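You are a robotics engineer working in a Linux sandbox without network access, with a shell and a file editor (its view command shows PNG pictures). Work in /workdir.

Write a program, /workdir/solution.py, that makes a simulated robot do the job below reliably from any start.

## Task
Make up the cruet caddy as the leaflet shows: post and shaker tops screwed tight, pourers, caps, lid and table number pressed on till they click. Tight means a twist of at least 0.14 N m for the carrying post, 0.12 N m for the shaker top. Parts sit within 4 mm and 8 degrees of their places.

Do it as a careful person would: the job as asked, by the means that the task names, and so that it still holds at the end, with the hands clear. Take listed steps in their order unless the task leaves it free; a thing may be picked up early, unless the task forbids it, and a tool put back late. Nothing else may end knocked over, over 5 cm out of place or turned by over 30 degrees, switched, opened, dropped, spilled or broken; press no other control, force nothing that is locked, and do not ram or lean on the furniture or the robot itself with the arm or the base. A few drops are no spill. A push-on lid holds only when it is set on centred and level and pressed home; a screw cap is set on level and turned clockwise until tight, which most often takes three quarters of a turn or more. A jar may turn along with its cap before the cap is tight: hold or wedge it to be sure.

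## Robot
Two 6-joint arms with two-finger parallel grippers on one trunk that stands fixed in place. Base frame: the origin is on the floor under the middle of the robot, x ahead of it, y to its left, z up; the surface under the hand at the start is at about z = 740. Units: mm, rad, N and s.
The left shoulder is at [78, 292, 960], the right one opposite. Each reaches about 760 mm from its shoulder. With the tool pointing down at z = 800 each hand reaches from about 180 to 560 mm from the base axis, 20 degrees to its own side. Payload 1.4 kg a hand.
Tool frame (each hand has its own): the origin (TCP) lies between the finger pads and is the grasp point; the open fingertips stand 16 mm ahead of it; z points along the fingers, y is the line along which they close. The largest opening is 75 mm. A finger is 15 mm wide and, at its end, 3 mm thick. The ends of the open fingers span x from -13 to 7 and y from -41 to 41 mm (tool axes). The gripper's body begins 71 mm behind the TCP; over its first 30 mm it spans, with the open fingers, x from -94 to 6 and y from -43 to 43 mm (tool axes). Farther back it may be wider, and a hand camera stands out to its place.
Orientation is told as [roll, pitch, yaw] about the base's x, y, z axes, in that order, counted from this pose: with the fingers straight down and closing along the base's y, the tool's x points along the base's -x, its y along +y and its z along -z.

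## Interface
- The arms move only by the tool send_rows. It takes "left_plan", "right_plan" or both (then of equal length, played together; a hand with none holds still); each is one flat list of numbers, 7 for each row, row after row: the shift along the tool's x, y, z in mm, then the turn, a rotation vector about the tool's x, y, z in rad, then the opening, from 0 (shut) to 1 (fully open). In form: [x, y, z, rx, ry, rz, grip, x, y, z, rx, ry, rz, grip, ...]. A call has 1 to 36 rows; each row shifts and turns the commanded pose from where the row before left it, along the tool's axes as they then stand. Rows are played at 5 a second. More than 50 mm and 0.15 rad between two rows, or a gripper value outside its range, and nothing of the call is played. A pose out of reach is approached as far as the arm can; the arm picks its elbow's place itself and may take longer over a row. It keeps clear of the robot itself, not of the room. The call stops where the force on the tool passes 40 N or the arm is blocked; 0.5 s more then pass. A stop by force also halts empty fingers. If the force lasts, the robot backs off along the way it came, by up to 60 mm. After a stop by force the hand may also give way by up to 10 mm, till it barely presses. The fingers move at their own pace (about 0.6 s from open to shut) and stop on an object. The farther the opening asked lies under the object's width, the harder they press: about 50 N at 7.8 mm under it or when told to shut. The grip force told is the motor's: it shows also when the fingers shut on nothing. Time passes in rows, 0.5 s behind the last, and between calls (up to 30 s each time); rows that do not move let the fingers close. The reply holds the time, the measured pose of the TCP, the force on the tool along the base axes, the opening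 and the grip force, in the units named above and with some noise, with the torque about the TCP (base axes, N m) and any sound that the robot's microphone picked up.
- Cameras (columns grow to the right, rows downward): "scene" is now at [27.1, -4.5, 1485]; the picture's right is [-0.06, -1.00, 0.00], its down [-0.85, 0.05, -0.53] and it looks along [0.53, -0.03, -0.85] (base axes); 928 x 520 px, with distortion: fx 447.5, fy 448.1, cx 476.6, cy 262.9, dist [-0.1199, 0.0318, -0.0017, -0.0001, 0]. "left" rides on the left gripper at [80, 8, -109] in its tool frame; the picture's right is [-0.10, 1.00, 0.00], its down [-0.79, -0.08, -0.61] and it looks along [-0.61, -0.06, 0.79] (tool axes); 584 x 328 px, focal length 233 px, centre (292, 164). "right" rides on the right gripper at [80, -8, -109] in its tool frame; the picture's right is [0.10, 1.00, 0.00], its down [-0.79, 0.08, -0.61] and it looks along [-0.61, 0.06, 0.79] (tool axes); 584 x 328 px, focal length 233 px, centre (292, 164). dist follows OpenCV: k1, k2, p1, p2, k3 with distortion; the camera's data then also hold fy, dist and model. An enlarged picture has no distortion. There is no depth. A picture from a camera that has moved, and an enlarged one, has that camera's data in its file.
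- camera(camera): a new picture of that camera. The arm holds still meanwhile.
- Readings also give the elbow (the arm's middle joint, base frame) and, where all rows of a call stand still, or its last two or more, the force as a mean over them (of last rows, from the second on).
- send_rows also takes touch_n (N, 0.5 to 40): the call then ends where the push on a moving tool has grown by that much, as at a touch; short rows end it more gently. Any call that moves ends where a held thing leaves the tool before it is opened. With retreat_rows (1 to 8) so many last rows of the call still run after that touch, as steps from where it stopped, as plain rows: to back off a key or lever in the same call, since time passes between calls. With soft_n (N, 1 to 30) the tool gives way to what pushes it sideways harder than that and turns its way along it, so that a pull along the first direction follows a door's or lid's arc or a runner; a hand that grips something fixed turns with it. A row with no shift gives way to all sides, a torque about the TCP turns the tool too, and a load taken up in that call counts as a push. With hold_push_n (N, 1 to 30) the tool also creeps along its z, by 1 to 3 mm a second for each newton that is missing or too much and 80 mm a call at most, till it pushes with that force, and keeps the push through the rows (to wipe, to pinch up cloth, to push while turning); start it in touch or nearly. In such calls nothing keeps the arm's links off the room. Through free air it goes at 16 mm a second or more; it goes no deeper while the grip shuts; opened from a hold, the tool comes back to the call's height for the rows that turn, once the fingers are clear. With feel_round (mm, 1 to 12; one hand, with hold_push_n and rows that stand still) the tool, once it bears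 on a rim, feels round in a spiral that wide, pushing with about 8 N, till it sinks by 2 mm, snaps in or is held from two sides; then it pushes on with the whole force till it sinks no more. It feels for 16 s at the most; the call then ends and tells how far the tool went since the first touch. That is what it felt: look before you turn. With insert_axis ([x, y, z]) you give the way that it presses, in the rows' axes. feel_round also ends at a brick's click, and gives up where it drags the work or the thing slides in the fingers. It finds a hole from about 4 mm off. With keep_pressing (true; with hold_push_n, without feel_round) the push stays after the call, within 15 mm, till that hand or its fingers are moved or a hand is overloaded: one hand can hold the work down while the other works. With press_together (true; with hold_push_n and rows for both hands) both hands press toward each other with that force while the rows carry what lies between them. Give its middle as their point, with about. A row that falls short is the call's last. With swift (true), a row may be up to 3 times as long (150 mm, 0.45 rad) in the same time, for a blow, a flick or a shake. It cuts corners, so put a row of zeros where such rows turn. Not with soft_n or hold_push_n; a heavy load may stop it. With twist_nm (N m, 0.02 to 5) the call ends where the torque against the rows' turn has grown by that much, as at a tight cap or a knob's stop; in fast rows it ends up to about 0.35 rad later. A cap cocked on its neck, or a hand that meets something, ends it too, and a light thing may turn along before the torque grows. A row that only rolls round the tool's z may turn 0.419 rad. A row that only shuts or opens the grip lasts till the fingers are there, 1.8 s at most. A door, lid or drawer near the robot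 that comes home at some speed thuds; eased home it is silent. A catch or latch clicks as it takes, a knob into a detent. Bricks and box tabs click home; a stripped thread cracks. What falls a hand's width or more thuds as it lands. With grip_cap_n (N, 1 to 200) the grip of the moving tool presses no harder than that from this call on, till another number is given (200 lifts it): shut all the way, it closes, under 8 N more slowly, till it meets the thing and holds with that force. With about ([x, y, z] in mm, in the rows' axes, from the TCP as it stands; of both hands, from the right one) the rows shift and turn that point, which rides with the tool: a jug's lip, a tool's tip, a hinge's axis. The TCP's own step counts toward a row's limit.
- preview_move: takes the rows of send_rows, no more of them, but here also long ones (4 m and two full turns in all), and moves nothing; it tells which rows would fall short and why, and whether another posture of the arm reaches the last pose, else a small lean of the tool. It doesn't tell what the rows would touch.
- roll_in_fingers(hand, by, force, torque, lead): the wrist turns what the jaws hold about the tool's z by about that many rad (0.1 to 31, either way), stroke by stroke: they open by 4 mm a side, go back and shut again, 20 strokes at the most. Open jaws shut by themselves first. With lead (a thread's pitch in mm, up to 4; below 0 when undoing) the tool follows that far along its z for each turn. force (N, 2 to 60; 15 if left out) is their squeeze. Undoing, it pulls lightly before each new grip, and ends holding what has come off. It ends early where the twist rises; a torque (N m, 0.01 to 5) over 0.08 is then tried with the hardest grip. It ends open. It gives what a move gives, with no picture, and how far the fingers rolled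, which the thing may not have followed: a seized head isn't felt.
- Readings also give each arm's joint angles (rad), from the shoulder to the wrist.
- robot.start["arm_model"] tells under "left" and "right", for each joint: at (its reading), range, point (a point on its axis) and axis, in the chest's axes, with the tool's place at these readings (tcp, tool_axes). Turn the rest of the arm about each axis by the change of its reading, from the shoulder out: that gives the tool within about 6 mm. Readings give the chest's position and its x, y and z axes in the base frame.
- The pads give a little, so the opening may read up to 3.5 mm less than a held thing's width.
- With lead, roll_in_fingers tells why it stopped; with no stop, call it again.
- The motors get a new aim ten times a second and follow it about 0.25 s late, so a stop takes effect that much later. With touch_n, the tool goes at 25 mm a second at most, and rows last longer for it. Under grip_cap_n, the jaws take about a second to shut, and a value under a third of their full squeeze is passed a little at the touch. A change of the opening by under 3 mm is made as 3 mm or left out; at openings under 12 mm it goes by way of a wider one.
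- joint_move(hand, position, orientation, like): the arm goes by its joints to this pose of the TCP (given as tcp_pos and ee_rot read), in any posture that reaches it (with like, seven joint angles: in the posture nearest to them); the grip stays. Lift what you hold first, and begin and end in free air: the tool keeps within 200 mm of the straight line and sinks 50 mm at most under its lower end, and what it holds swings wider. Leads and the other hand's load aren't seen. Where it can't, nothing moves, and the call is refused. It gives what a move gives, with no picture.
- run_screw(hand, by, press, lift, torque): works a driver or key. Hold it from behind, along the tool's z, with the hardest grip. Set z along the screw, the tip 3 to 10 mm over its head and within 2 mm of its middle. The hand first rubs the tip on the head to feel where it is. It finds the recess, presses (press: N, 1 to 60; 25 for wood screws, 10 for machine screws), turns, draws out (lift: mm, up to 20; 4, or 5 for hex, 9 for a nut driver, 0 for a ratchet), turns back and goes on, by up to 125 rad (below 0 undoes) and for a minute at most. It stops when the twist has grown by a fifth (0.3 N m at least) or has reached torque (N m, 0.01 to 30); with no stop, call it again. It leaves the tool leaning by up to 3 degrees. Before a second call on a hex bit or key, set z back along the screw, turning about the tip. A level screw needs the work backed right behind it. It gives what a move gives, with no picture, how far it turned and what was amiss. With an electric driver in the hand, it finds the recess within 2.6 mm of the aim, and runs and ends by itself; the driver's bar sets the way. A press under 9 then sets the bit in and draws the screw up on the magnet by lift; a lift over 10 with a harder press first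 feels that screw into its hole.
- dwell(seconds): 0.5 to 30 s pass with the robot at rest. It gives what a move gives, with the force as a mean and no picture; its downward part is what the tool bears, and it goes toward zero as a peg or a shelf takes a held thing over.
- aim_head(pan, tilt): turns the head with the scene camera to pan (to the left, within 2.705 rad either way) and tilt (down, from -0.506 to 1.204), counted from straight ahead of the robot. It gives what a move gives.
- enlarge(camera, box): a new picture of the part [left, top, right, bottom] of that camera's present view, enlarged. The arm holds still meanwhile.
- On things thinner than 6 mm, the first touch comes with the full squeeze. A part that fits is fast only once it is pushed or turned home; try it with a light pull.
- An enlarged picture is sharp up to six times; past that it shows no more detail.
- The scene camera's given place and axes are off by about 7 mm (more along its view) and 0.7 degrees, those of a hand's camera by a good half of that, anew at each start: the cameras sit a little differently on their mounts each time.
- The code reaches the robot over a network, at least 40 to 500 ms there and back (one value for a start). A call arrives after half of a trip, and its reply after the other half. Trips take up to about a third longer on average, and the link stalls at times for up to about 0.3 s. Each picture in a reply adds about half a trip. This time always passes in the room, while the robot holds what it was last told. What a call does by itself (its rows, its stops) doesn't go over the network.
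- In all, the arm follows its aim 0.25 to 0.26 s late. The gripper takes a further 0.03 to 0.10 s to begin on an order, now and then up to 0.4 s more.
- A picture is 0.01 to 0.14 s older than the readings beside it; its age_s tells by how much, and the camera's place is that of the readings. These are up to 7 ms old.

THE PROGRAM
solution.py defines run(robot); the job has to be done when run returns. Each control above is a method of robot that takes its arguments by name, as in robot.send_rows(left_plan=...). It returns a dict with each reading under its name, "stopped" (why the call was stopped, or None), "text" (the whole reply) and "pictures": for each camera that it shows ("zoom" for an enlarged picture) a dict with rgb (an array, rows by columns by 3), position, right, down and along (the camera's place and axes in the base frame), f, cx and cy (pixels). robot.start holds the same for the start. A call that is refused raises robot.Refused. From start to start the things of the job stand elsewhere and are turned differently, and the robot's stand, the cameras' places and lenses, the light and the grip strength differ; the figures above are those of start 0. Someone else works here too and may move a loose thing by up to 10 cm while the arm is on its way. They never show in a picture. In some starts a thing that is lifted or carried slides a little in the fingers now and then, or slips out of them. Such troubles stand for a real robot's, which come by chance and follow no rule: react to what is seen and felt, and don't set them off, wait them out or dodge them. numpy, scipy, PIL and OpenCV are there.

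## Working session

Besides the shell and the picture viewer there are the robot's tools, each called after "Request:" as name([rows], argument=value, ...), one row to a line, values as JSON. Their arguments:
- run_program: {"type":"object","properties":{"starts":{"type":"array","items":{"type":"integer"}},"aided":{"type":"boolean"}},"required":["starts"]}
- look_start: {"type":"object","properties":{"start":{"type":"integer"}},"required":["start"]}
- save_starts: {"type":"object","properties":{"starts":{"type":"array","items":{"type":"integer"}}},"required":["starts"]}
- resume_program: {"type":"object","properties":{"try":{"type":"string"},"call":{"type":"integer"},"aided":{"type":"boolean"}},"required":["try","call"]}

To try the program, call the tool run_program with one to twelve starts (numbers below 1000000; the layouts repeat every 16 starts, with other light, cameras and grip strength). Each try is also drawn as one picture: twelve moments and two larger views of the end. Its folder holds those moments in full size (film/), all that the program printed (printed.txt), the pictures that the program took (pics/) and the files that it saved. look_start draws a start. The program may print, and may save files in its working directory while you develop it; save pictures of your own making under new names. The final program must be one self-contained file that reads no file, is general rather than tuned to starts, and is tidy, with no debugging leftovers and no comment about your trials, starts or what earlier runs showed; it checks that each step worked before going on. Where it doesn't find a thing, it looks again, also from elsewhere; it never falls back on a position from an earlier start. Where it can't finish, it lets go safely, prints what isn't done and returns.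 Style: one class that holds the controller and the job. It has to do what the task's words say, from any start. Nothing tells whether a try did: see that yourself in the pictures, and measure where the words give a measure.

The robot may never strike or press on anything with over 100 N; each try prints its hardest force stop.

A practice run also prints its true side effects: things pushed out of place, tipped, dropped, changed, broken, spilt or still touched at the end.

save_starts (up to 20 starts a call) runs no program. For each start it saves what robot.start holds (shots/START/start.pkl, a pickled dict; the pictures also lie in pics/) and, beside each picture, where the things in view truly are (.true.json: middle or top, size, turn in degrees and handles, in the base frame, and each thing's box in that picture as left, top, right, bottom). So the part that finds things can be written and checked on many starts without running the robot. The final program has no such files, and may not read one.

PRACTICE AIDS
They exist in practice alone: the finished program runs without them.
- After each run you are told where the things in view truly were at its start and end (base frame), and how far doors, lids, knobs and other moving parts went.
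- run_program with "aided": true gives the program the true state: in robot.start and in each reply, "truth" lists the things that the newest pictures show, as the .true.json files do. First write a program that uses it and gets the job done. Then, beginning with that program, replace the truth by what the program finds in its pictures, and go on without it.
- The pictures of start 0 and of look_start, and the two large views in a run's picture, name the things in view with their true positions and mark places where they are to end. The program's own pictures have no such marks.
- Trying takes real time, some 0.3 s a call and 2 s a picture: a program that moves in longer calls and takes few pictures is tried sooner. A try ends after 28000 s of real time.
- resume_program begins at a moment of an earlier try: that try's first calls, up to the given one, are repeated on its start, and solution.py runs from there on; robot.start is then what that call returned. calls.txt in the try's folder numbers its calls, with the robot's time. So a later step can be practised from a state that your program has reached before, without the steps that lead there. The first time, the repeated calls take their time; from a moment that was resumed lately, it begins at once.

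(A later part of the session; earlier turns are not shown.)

Request:
run_program(starts=[8])

```text
start 8: the program crashed; ended at 0 s after 1 calls; force stops 0; side effects: none; picture: runs/002_start8/film.png
truly, at the start (base frame, mm): cruet caddy block middle [528.0, 59.0, 761.0], turned -81.0 degrees; ceramic oil cruet middle [682.0, 136.0, 796.0], turned -145.0 degrees; ceramic vinegar cruet middle [554.0, 490.0, 796.0], turned 79.0 degrees; salt shaker middle [447.0, 472.0, 771.0], turned -145.0 degrees; pepper shaker middle [329.0, 265.0, 771.0], turned 127.0 degrees; toothpick pot middle [688.0, 317.0, 774.0], turned -129.0 degrees; napkin pack middle [504.0, -320.0, 782.0], turned -57.0 degrees; tapas menu middle [592.0, -144.0, 806.0], turned -87.0 degrees; carrying post middle [634.0, -359.0, 818.0], turned -77.0 degrees; table number middle [356.0, -173.0, 752.0], turned -32.0 degrees; steel pourer middle [386.0, -66.0, 751.0], turned 11.0 degrees; pourer cap middle [697.0, 7.0, 747.0], turned -180.0 degrees; steel pourer middle [340.0, -249.0, 751.0], turned 76.0 degrees; pourer cap middle [692.0, -125.0, 747.0], turned -21.0 degrees; shaker top middle [365.0, 22.0, 749.0], turned -143.0 degrees; shaker top middle [643.0, 236.0, 749.0], turned 19.0 degrees
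truly, at the end (base frame, mm): cruet caddy block middle [528.0, 59.0, 761.0], turned -81.0 degrees; ceramic oil cruet middle [682.0, 136.0, 796.0], turned -145.0 degrees; ceramic vinegar cruet middle [554.0, 490.0, 796.0], turned 79.0 degrees; salt shaker middle [447.0, 472.0, 771.0], turned -145.0 degrees; pepper shaker middle [329.0, 265.0, 771.0], turned 127.0 degrees; toothpick pot middle [688.0, 317.0, 774.0], turned -129.0 degrees; napkin pack middle [504.0, -320.0, 782.0], turned -57.0 degrees; tapas menu middle [592.0, -144.0, 806.0], turned -87.0 degrees; carrying post middle [634.0, -359.0, 818.0], turned -77.0 degrees; table number middle [356.0, -173.0, 752.0], turned -32.0 degrees; steel pourer middle [386.0, -66.0, 751.0], turned 11.0 degrees; pourer cap middle [697.0, 7.0, 747.0], turned -180.0 degrees; steel pourer middle [340.0, -249.0, 751.0], turned 76.0 degrees; pourer cap middle [692.0, -125.0, 747.0], turned -21.0 degrees; shaker top middle [365.0, 22.0, 749.0], turned -143.0 degrees; shaker top middle [643.0, 236.0, 749.0], turned 19.0 degrees
Traceback (most recent call last):
  File "solution.py", line 3, in run
    r=robot.joint_move(hand='left',position=[250,520,1050],orientation=[0,0,0]); print(r['text'])
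Refused: it found no way there; nothing moved
```

```bash
cd /workdir; cat > kin0.py <<'E'
import numpy as np, pickle
from scipy.spatial.transform import Rotation as Rot
def fk(m,q):
    R=np.eye(3); t=np.zeros(3); pts=[];axs=[]
    for j in range(7):
        a=np.array(m['axis'][j]); p=np.array(m['point'][j])
        pts.append(R@p+t); axs.append(R@a)
        if j==2: continue
        a=a/np.linalg.norm(a)
        Rj=Rot.from_rotvec(a*(q[j]-m['at'][j])).as_matrix()
        t=R@(p-Rj@p)+t; R=R@Rj
    return R@np.array(m['tcp'])+t, R@np.array(m['tool_axes']).T, np.array(pts),np.array(axs)
if __name__=='__main__':
  np.set_printoptions(precision=3,suppress=True,linewidth=150)
  for s in range(6):
    d=pickle.load(open(f'shots/{s}/start.pkl','rb'))
    print(s,d['chest position'],d['chest axes'],d['head pan, tilt'],d['pictures']['scene']['position'],d['pictures']['scene']['f'],d['pictures']['scene']['dist'],d['pictures']['left']['f'])
    for h in ['left','right']:
        p,R,pts,axs=fk(d['arm_model'][h],[0,0,0,np.pi/2,np.pi/2,np.pi/2,0])
        if s==0: print(pts,axs,R)
        c=d['pictures'][h]
        Rt=Rot.from_euler('xyz',d[h+'_ee_rot']).as_matrix()@np.diag([-1,1,-1])
        print(h,p,d[h+'_tcp_pos'],Rt.T@(c['position']-d[h+'_tcp_pos']),Rt.T@c['along'],Rt.T@c['right'])
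E
python3 kin0.py
cat > solution.py <<'E'
import numpy as np
def run(robot):
    r=robot.aim_head(pan=0,tilt=0.7); print(r['text'], r['pictures'].keys())
    r=robot.camera(camera='scene')
    r=robot.enlarge(camera='scene',box=[370,80,620,290]); print(r['text'])
    p=r['pictures']['zoom']; print({k:(v if k!='rgb' else v.shape) for k,v in p.items()})
    for x in (375,490):
        for y in (105,160,215):
            r=robot.enlarge(camera='scene',box=[x,y,x+125,y+70])
    p=r['pictures']['zoom']; print({k:(v if k!='rgb' else v.shape) for k,v in p.items()})
E
```

```text
0 [0.1, -0.1, 959.9] [[1.0, 0.0, 0.0], [0.0, 1.0, 0.0], [0.0, 0.0, 1.0]] [-0.061, 1.012] [  27.1   -4.5 1485. ] 447.5 [-0.12   0.032 -0.002 -0.     0.   ] 233.2
[[ 60.    300.    -40.9  ]
 [ 79.996 299.953   0.   ]
 [ 79.996 299.953   0.   ]
 [ 79.973 299.987 263.987]
 [325.002 299.922 324.009]
 [364.498 299.966 250.037]
 [325.069 299.997 214.707]] [[ 0.  0. -1.]
 [ 0.  1.  0.]
 [ 0.  0.  0.]
 [ 0.  1. -0.]
 [ 0.  1. -0.]
 [ 1. -0.  0.]
 [-0.  0.  1.]] [[-1.  0.  0.]
 [ 0.  1. -0.]
 [-0. -0. -1.]]
left [281.077 300.03   83.669] [286.1, 175.2, 1019.0] [  80.369    6.631 -109.24 ] [-0.608 -0.059  0.792] [-0.097  0.995  0.   ]
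[[  60.    -300.     -40.9  ]
 [  79.954 -299.964    0.   ]
 [  79.954 -299.964    0.   ]
 [  80.009 -299.987  264.034]
 [ 325.027 -299.965  323.962]
 [ 364.539 -300.025  249.975]
 [ 325.037 -300.049  214.659]] [[ 0.  0.  1.]
 [ 0.  1.  0.]
 [ 0.  0.  0.]
 [ 0.  1.  0.]
 [ 0.  1.  0.]
 [-1.  0.  0.]
 [-0. -0. -1.]] [[-1.  0. -0.]
 [ 0.  1. -0.]
 [ 0. -0. -1.]]
right [ 280.999 -300.026   83.669] [285.3, -427.0, 1003.7] [  81.537   -8.544 -109.913] [-0.608  0.062  0.791] [ 0.099  0.995 -0.002]
1 [-0.2, -0.2, 960.1] [[1.0, 0.0, 0.0], [0.0, 1.0, 0.0], [0.0, 0.0, 1.0]] [-0.216, 1.044] [  23.4  -15.3 1482.8] 451.1 [-0.12   0.032 -0.002 -0.     0.   ] 233.2
left [281.048 299.978  83.718] [291.0, 412.2, 962.0] [  81.675    9.041 -108.302] [-0.61  -0.059  0.791] [-0.096  0.995 -0.   ]
right [ 280.999 -299.955   83.652] [220.4, -504.3, 963.3] [  79.816   -6.996 -109.829] [-0.61   0.061  0.79 ] [ 0.098  0.995 -0.001]
2 [0.2, 0.1, 959.9] [[1.0, 0.0004, 0.0], [-0.0004, 1.0, 0.0], [0.0, 0.0, 1.0]] [0.061, 0.888] [  35.2    5.1 1494.6] 408.3 [-0.12   0.032 -0.002 -0.     0.   ] 233.2
left [281.017 300.039  83.726] [247.3, 478.2, 1007.1] [  81.165    8.188 -109.031] [-0.609 -0.06   0.791] [-0.098  0.995 -0.   ]
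right [ 281.011 -300.03    83.694] [272.8, -445.2, 964.2] [  80.747   -6.669 -109.805] [-0.61   0.059  0.79 ] [0.097 0.995 0.   ]
3 [-0.2, 0.1, 960.2] [[1.0, 0.0, 0.0], [0.0, 1.0, 0.0], [0.0, 0.0, 1.0]] [0.412, 1.119] [  13.8   26.1 1477.6] 363.6 [-0.12   0.032 -0.002 -0.     0.   ] 233.2
left [280.99  300.011  83.655] [299.7, 256.5, 1006.5] [  79.315    7.318 -109.213] [-0.61  -0.059  0.791] [-0.097  0.995 -0.001]
right [ 280.977 -299.975   83.723] [294.2, -404.2, 986.8] [  79.627   -8.806 -109.844] [-0.609  0.06   0.791] [ 0.095  0.995 -0.002]
4 [-0.1, -0.0, 960.0] [[1.0, 0.0004, 0.0], [-0.0004, 1.0, 0.0], [0.0, 0.0, 1.0]] [0.281, 1.018] [  24.1   20.2 1484.7] 442.5 [-0.12   0.032 -0.002 -0.     0.   ] 233.2
left [280.99  300.004  83.72 ] [297.1, 262.0, 1019.0] [  79.698    8.906 -109.196] [-0.608 -0.061  0.791] [-0.099  0.995  0.001]
right [ 281.001 -300.041   83.678] [271.7, -27.2, 964.3] [  79.044   -7.836 -109.858] [-0.608  0.06   0.792] [ 0.097  0.995 -0.   ]
5 [0.2, 0.0, 960.1] [[1.0, 0.0004, 0.0], [-0.0004, 1.0, 0.0], [0.0, 0.0, 1.0]] [0.098, 1.04] [  24.8    6.9 1482.9] 379.0 [-0.12   0.032 -0.002 -0.     0.   ] 233.2
left [280.98  300.064  83.763] [236.8, 487.2, 1002.0] [  79.483    7.96  -108.988] [-0.61  -0.061  0.79 ] [-0.098  0.995  0.001]
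right [ 281.037 -299.995   83.673] [279.5, -431.8, 990.4] [  79.418   -8.727 -110.009] [-0.61   0.058  0.79 ] [0.097 0.995 0.002]
```

Request:
run_program(starts=[8])

```text
start 8: the program ran to its end; ended at 4 s after 9 calls; force stops 0; side effects: none; picture: runs/003_start8/film.png
truly, at the start (base frame, mm): cruet caddy block middle [528.0, 59.0, 761.0], turned -81.0 degrees; ceramic oil cruet middle [682.0, 136.0, 796.0], turned -145.0 degrees; ceramic vinegar cruet middle [554.0, 490.0, 796.0], turned 79.0 degrees; salt shaker middle [447.0, 472.0, 771.0], turned -145.0 degrees; pepper shaker middle [329.0, 265.0, 771.0], turned 127.0 degrees; toothpick pot middle [688.0, 317.0, 774.0], turned -129.0 degrees; napkin pack middle [504.0, -320.0, 782.0], turned -57.0 degrees; tapas menu middle [592.0, -144.0, 806.0], turned -87.0 degrees; carrying post middle [634.0, -359.0, 818.0], turned -77.0 degrees; table number middle [356.0, -173.0, 752.0], turned -32.0 degrees; steel pourer middle [386.0, -66.0, 751.0], turned 11.0 degrees; pourer cap middle [697.0, 7.0, 747.0], turned -180.0 degrees; steel pourer middle [340.0, -249.0, 751.0], turned 76.0 degrees; pourer cap middle [692.0, -125.0, 747.0], turned -21.0 degrees; shaker top middle [365.0, 22.0, 749.0], turned -143.0 degrees; shaker top middle [643.0, 236.0, 749.0], turned 19.0 degrees
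truly, at the end (base frame, mm): cruet caddy block middle [528.0, 59.0, 761.0], turned -81.0 degrees; ceramic oil cruet middle [682.0, 136.0, 796.0], turned -145.0 degrees; ceramic vinegar cruet middle [554.0, 490.0, 796.0], turned 79.0 degrees; salt shaker middle [447.0, 472.0, 771.0], turned -145.0 degrees; pepper shaker middle [329.0, 265.0, 771.0], turned 127.0 degrees; toothpick pot middle [688.0, 317.0, 774.0], turned -129.0 degrees; napkin pack middle [504.0, -320.0, 782.0], turned -57.0 degrees; tapas menu middle [592.0, -144.0, 806.0], turned -87.0 degrees; carrying post middle [634.0, -359.0, 818.0], turned -77.0 degrees; table number middle [356.0, -173.0, 752.0], turned -32.0 degrees; steel pourer middle [386.0, -66.0, 751.0], turned 11.0 degrees; pourer cap middle [697.0, 7.0, 747.0], turned -180.0 degrees; steel pourer middle [340.0, -249.0, 751.0], turned 76.0 degrees; pourer cap middle [692.0, -125.0, 747.0], turned -21.0 degrees; shaker top middle [365.0, 22.0, 749.0], turned -143.0 degrees; shaker top middle [643.0, 236.0, 749.0], turned 19.0 degrees
clock: 1.4
left_tcp_pos: [256.9, 465.8, 965.4]
left_ee_rot: [0.009, 0.003, 0.005]
left_force: [-0.9, 0.4, 0.0]
left_torque: [-0.01, 0.0, 0.01]
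left_width: 75.0
left_grip_force: 0.1
left_joint angles: [-0.599, 0.077, 0.0, 1.803, 1.258, 1.58, -0.593]
left_elbow: [93.0, 323.0, 1222.8]
right_tcp_pos: [262.0, -456.5, 963.7]
right_ee_rot: [-0.005, 0.011, -0.003]
right_force: [0.4, -0.5, 0.5]
right_torque: [-0.01, -0.01, -0.02]
right_width: 75.0
right_grip_force: 0.0
right_joint angles: [-0.562, 0.082, 0.0, 1.806, 1.258, 1.581, -0.559]
right_elbow: [95.1, -322.0, 1223.0]
chest position: [-0.1, -0.0, 959.9]
chest axes: [[1.0, 0.0, 0.0], [0.0, 1.0, 0.0], [0.0, 0.0, 1.0]]
head pan, tilt: [0.0, 0.7] dict_keys([])
2.42 times; it has an f, cx and cy of its own
{'position': array([  45.1,    0. , 1510.9]), 'right': array([ 1.e-04, -1.e+00,  0.e+00]), 'down': array([-0.6443,  0.    , -0.7648]), 'along': array([ 0.7648,  0.    , -0.6443]), 'f': 1206.7, 'cx': 417.7, 'cy': 452.0, 'age_s': 0.016, 'rgb': (518, 928, 3)}
{'position': array([  45.1,    0. , 1510.9]), 'right': array([ 1.e-04, -1.e+00,  0.e+00]), 'down': array([-0.6443,  0.    , -0.7648]), 'along': array([ 0.7648,  0.    , -0.6443]), 'f': 3665.5, 'cx': -98.4, 'cy': 354.4, 'age_s': 0.031, 'rgb': (518, 928, 3)}
```

```bash
cd /workdir; ls -R runs/003_start8; cat runs/003_start8/calls.txt
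```

```text
runs/003_start8:
calls.txt
film
film.png
pics
printed.txt
solution.py

runs/003_start8/film:
00_0s.png
01_0s.png
02_0s.png
03_2s.png
04_2s.png
05_2s.png
06_2s.png
07_2s.png
08_2s.png
09_4s.png
10_4s.png
11_4s.png

runs/003_start8/pics:
000_left.json
000_left.png
000_right.json
000_right.png
000_scene.json
000_scene.png
002_scene.json
002_scene.png
003_zoom.json
003_zoom.png
004_zoom.json
004_zoom.png
005_zoom.json
005_zoom.png
006_zoom.json
006_zoom.png
007_zoom.json
007_zoom.png
008_zoom.json
008_zoom.png
009_zoom.json
009_zoom.png
1 1.4 s aim_head
2 1.5 s camera
3 1.8 s enlarge
4 2.1 s enlarge
5 2.4 s enlarge
6 2.7 s enlarge
7 3.0 s enlarge
8 3.3 s enlarge
9 3.5 s enlarge
```

View /workdir/runs/003_start8/pics/003_zoom.png

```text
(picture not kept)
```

```bash
cd /workdir; python3 -c "
import cv2,numpy as np
I=[cv2.imread(f'runs/003_start8/pics/00{i}_zoom.png') for i in range(4,10)]
cv2.imwrite('tmp/a.png',np.hstack([np.vstack(I[:3]),np.vstack(I[3:])]))"
```

```text
(no output)
```

View /workdir/tmp/a.png

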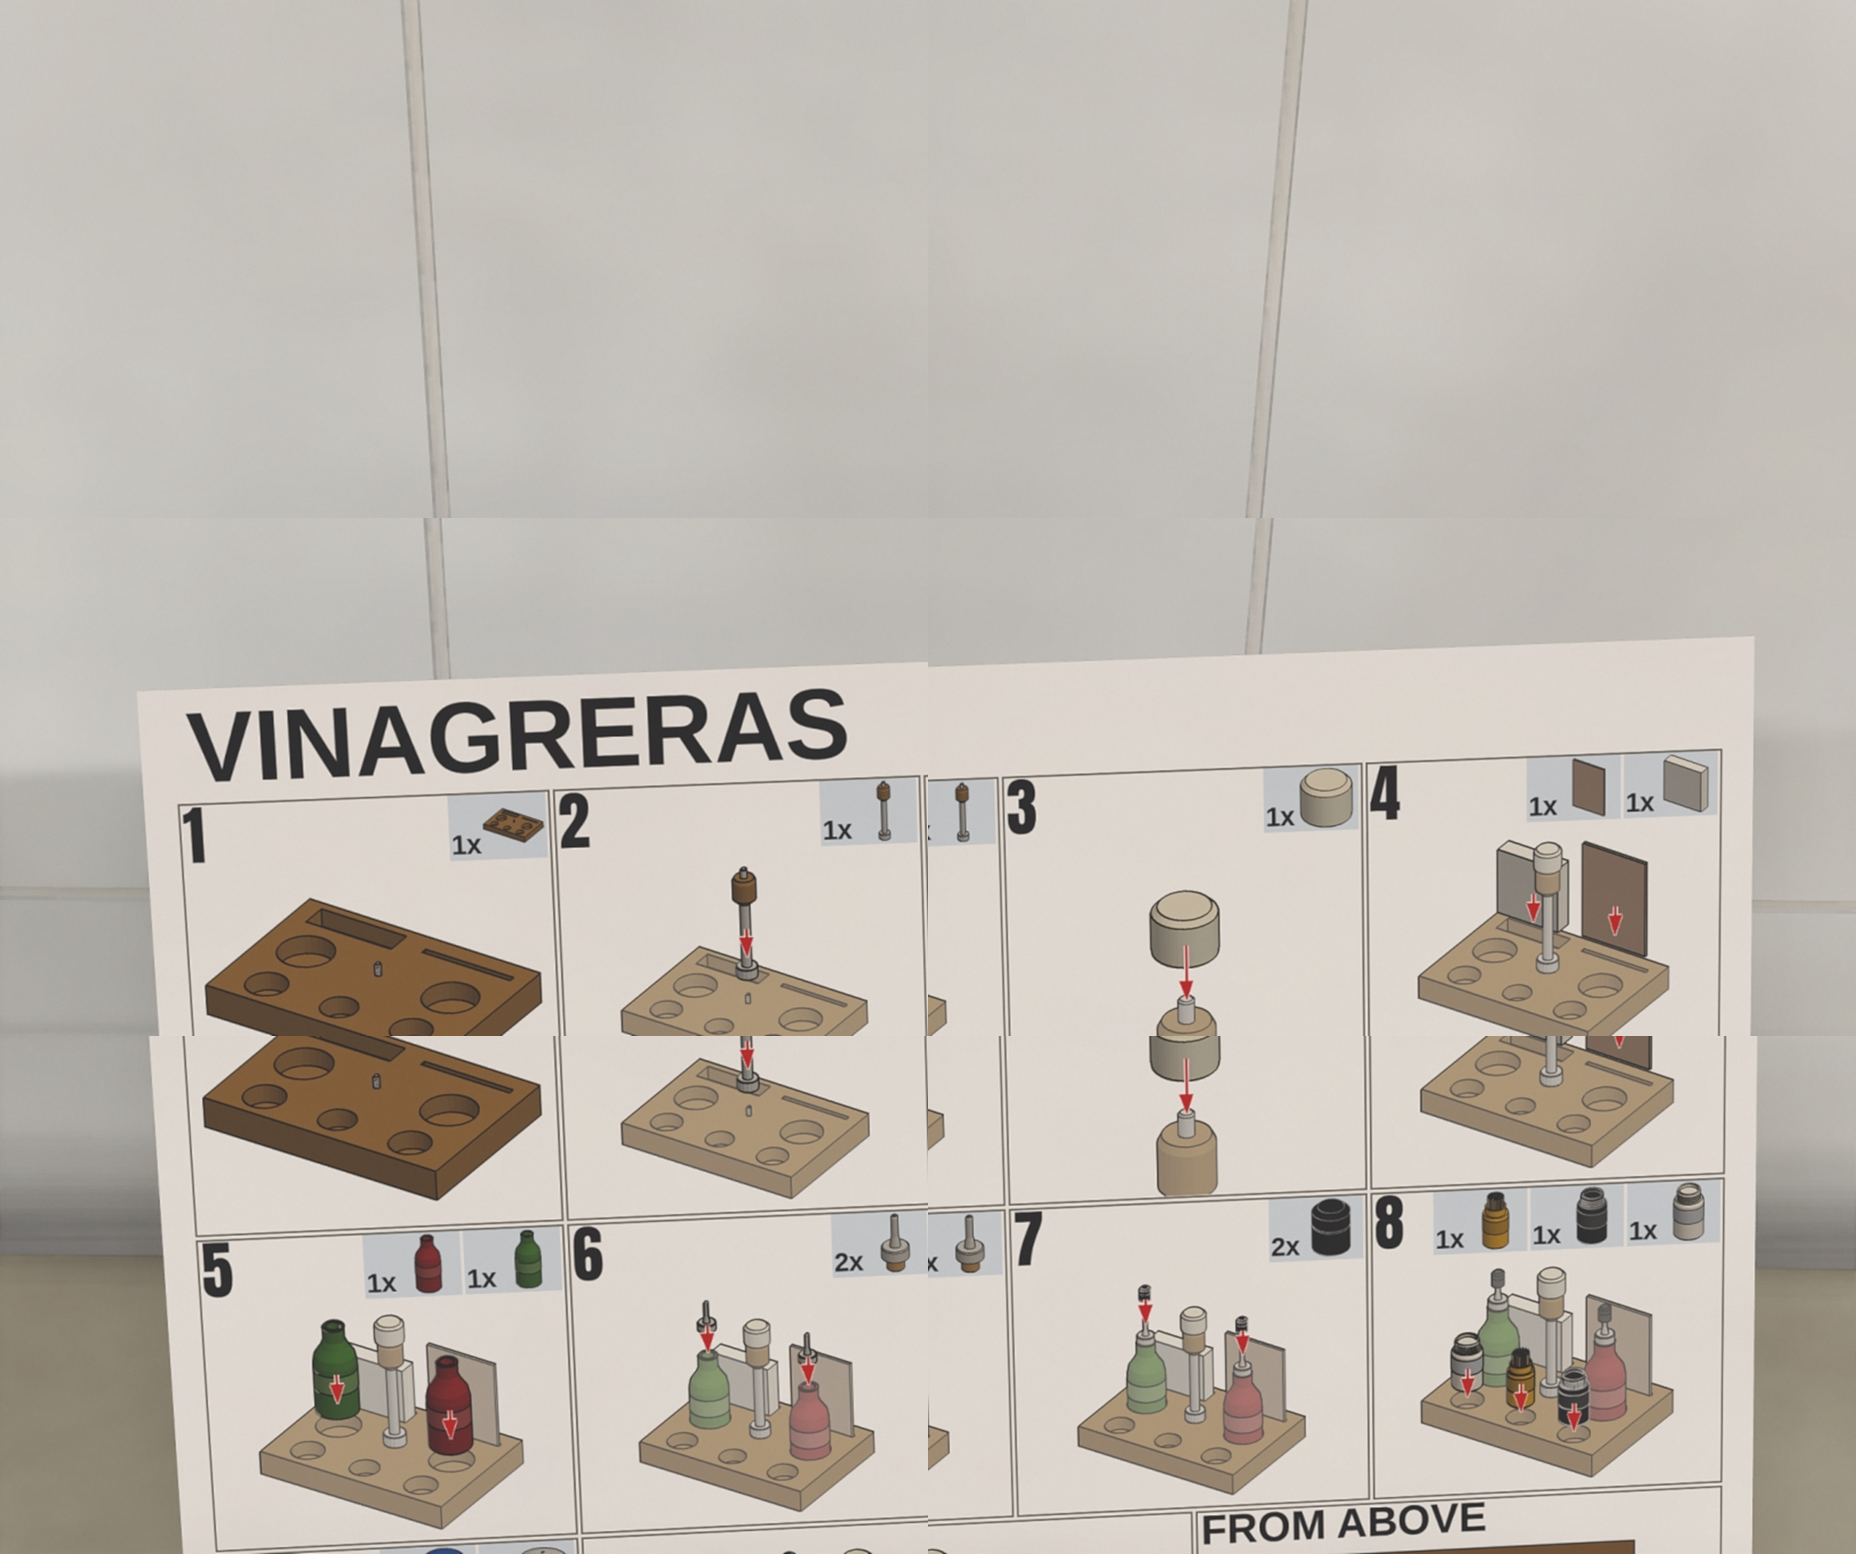

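View /workdir/runs/003_start8/film.png

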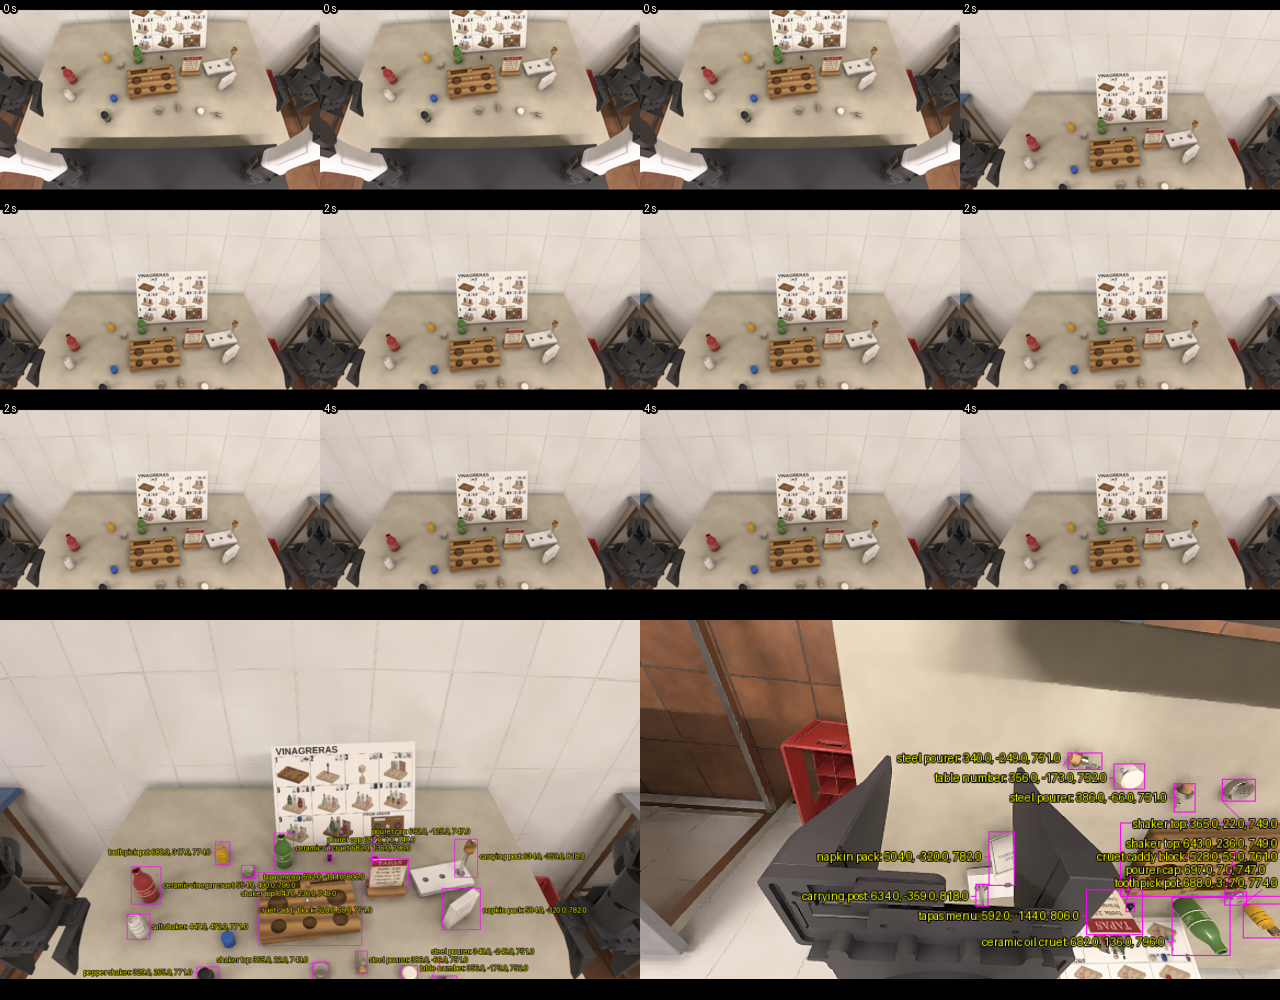

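```bash
cd /workdir; cat > solution.py <<'E'
import numpy as np, cv2, pickle
def proj(p,X):
    R=np.array([p['right'],p['down'],p['along']]); c=R@(np.array(X)-p['position'])
    x,y=c[0]/c[2],c[1]/c[2]; k1,k2,p1,p2,k3=p['dist']; r2=x*x+y*y; g=1+k1*r2+k2*r2*r2
    return p['f']*(x*g+2*p1*x*y+p2*(r2+2*x*x))+p['cx'], p['fy']*(y*g+p1*(r2+2*y*y)+2*p2*x*y)+p['cy']
def run(robot):
    r=robot.aim_head(pan=0,tilt=0.9)
    r=robot.camera(camera='scene'); p=r['pictures']['scene']; T=r['truth']
    print(T)
    for b in ([380,130,530,214],[480,130,630,214]):
        robot.enlarge(camera='scene',box=b)
    things=T['things'] if isinstance(T,dict) and 'things' in T else T
    for X,w in [([528,59,775],170),([634,-320,800],170),([592,-144,800],150),([504,-320,782],150),([365,-50,750],150),([350,-210,750],150),([688,270,770],150),([500,480,780],170),([370,240,770],150),([690,60,780],170)]:
        u,v=proj(p,X); h=w*520/928
        r=robot.enlarge(camera='scene',box=[int(u-w/2),int(v-h/2),int(u+w/2),int(v+h/2)])
E
```

```text
(no output)
```

Request:
run_program(starts=[8], aided=true)

```text
start 8: the program ran to its end; ended at 5 s after 14 calls; force stops 0; side effects: none; picture: runs/004_start8/film.png
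truly, at the start (base frame, mm): cruet caddy block middle [528.0, 59.0, 761.0], turned -81.0 degrees; ceramic oil cruet middle [682.0, 136.0, 796.0], turned -145.0 degrees; ceramic vinegar cruet middle [554.0, 490.0, 796.0], turned 79.0 degrees; salt shaker middle [447.0, 472.0, 771.0], turned -145.0 degrees; pepper shaker middle [329.0, 265.0, 771.0], turned 127.0 degrees; toothpick pot middle [688.0, 317.0, 774.0], turned -129.0 degrees; napkin pack middle [504.0, -320.0, 782.0], turned -57.0 degrees; tapas menu middle [592.0, -144.0, 806.0], turned -87.0 degrees; carrying post middle [634.0, -359.0, 818.0], turned -77.0 degrees; table number middle [356.0, -173.0, 752.0], turned -32.0 degrees; steel pourer middle [386.0, -66.0, 751.0], turned 11.0 degrees; pourer cap middle [697.0, 7.0, 747.0], turned -180.0 degrees; steel pourer middle [340.0, -249.0, 751.0], turned 76.0 degrees; pourer cap middle [692.0, -125.0, 747.0], turned -21.0 degrees; shaker top middle [365.0, 22.0, 749.0], turned -143.0 degrees; shaker top middle [643.0, 236.0, 749.0], turned 19.0 degrees
truly, at the end (base frame, mm): cruet caddy block middle [528.0, 59.0, 761.0], turned -81.0 degrees; ceramic oil cruet middle [682.0, 136.0, 796.0], turned -145.0 degrees; ceramic vinegar cruet middle [554.0, 490.0, 796.0], turned 79.0 degrees; salt shaker middle [447.0, 472.0, 771.0], turned -145.0 degrees; pepper shaker middle [329.0, 265.0, 771.0], turned 127.0 degrees; toothpick pot middle [688.0, 317.0, 774.0], turned -129.0 degrees; napkin pack middle [504.0, -320.0, 782.0], turned -57.0 degrees; tapas menu middle [592.0, -144.0, 806.0], turned -87.0 degrees; carrying post middle [634.0, -359.0, 818.0], turned -77.0 degrees; table number middle [356.0, -173.0, 752.0], turned -32.0 degrees; steel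 pourer middle [386.0, -66.0, 751.0], turned 11.0 degrees; pourer cap middle [697.0, 7.0, 747.0], turned -180.0 degrees; steel pourer middle [340.0, -249.0, 751.0], turned 76.0 degrees; pourer cap middle [692.0, -125.0, 747.0], turned -21.0 degrees; shaker top middle [365.0, 22.0, 749.0], turned -143.0 degrees; shaker top middle [643.0, 236.0, 749.0], turned 19.0 degrees
[{'name': 'cruet caddy block', 'centre': [528.0, 59.0, 761.0], 'size': [240.0, 164.0, 42.0], 'yaw': -81.0, 'tilt': 0, 'foot_top_z': [740.0, 782.0]}, {'name': 'ceramic oil cruet', 'centre': [682.0, 136.0, 796.0], 'size': [49.0, 49.0, 112.0], 'yaw': -145.0, 'tilt': 0, 'foot_top_z': [740.0, 852.0]}, {'name': 'ceramic vinegar cruet', 'centre': [554.0, 490.0, 796.0], 'size': [49.0, 49.0, 112.0], 'yaw': 79.0, 'tilt': 0, 'foot_top_z': [740.0, 852.0]}, {'name': 'salt shaker', 'centre': [447.0, 472.0, 771.0], 'size': [36.0, 36.0, 62.0], 'yaw': -145.0, 'tilt': 0, 'foot_top_z': [740.0, 802.0]}, {'name': 'pepper shaker', 'centre': [329.0, 265.0, 771.0], 'size': [36.0, 36.0, 62.0], 'yaw': 127.0, 'tilt': 0, 'foot_top_z': [740.0, 802.0]}, {'name': 'toothpick pot', 'centre': [688.0, 317.0, 774.0], 'size': [32.0, 32.0, 68.0], 'yaw': -129.0, 'tilt': 0, 'foot_top_z': [740.0, 808.0]}, {'name': 'napkin pack', 'centre': [504.0, -320.0, 782.0], 'size': [85.0, 22.0, 85.0], 'yaw': -57.0, 'tilt': 0, 'foot_top_z': [740.0, 825.0]}, {'name': 'tapas menu', 'centre': [592.0, -144.0, 806.0], 'size': [89.0, 4.0, 125.0], 'yaw': -87.0, 'tilt': 0, 'foot_top_z': [744.0, 869.0]}, {'name': 'carrying post', 'centre': [634.0, -359.0, 818.0], 'size': [28.0, 28.0, 148.0], 'yaw': -77.0, 'tilt': 0, 'foot_top_z': [744.0, 892.0]}, {'name': 'table number', 'centre': [356.0, -173.0, 752.0], 'size': [32.0, 32.0, 25.0], 'yaw': -32.0, 'tilt': 0, 'foot_top_z':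 [740.0, 765.0]}, {'name': 'steel pourer', 'centre': [386.0, -66.0, 751.0], 'size': [23.0, 23.0, 51.0], 'yaw': 11.0, 'tilt': 90, 'foot_top_z': [740.0, 763.0]}, {'name': 'pourer cap', 'centre': [697.0, 7.0, 747.0], 'size': [14.0, 14.0, 18.0], 'yaw': -180.0, 'tilt': 90, 'foot_top_z': [740.0, 754.0]}, {'name': 'steel pourer', 'centre': [340.0, -249.0, 751.0], 'size': [23.0, 23.0, 51.0], 'yaw': 76.0, 'tilt': 90, 'foot_top_z': [740.0, 763.0]}, {'name': 'pourer cap', 'centre': [692.0, -125.0, 747.0], 'size': [14.0, 14.0, 18.0], 'yaw': -21.0, 'tilt': 90, 'foot_top_z': [740.0, 754.0]}, {'name': 'shaker top', 'centre': [365.0, 22.0, 749.0], 'size': [35.0, 35.0, 18.0], 'yaw': -143.0, 'tilt': 0, 'foot_top_z': [740.0, 758.0]}, {'name': 'shaker top', 'centre': [643.0, 236.0, 749.0], 'size': [35.0, 35.0, 18.0], 'yaw': 19.0, 'tilt': 0, 'foot_top_z': [740.0, 758.0]}]
```

```bash
cd /workdir; cat > mont.py <<'E'
import sys,cv2,numpy as np
# usage: mont.py out cols width files...
out,cols,w=sys.argv[1],int(sys.argv[2]),int(sys.argv[3]); F=sys.argv[4:]
I=[cv2.imread(f) for f in F]; h=max(int(i.shape[0]*w/i.shape[1]) for i in I)
rows=(len(I)+cols-1)//cols; M=np.zeros((rows*h,cols*w,3),np.uint8)
for k,(i,f) in enumerate(zip(I,F)):
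    hh=int(i.shape[0]*w/i.shape[1]); j=cv2.resize(i,(w,hh),interpolation=cv2.INTER_AREA if w<i.shape[1] else cv2.INTER_CUBIC)
    cv2.putText(j,f.split('/')[-1][:-4],(3,14),0,0.5,(0,255,255),1)
    M[k//cols*h:k//cols*h+hh,k%cols*w:k%cols*w+w]=j
cv2.imwrite(out,M)
E
P=runs/004_start8/pics; python3 mont.py tmp/a.png 2 928 $P/00[3-8]_zoom.png; python3 mont.py tmp/b.png 2 928 $P/009_zoom.png $P/01?_zoom.png
```

```text
(no output)
```

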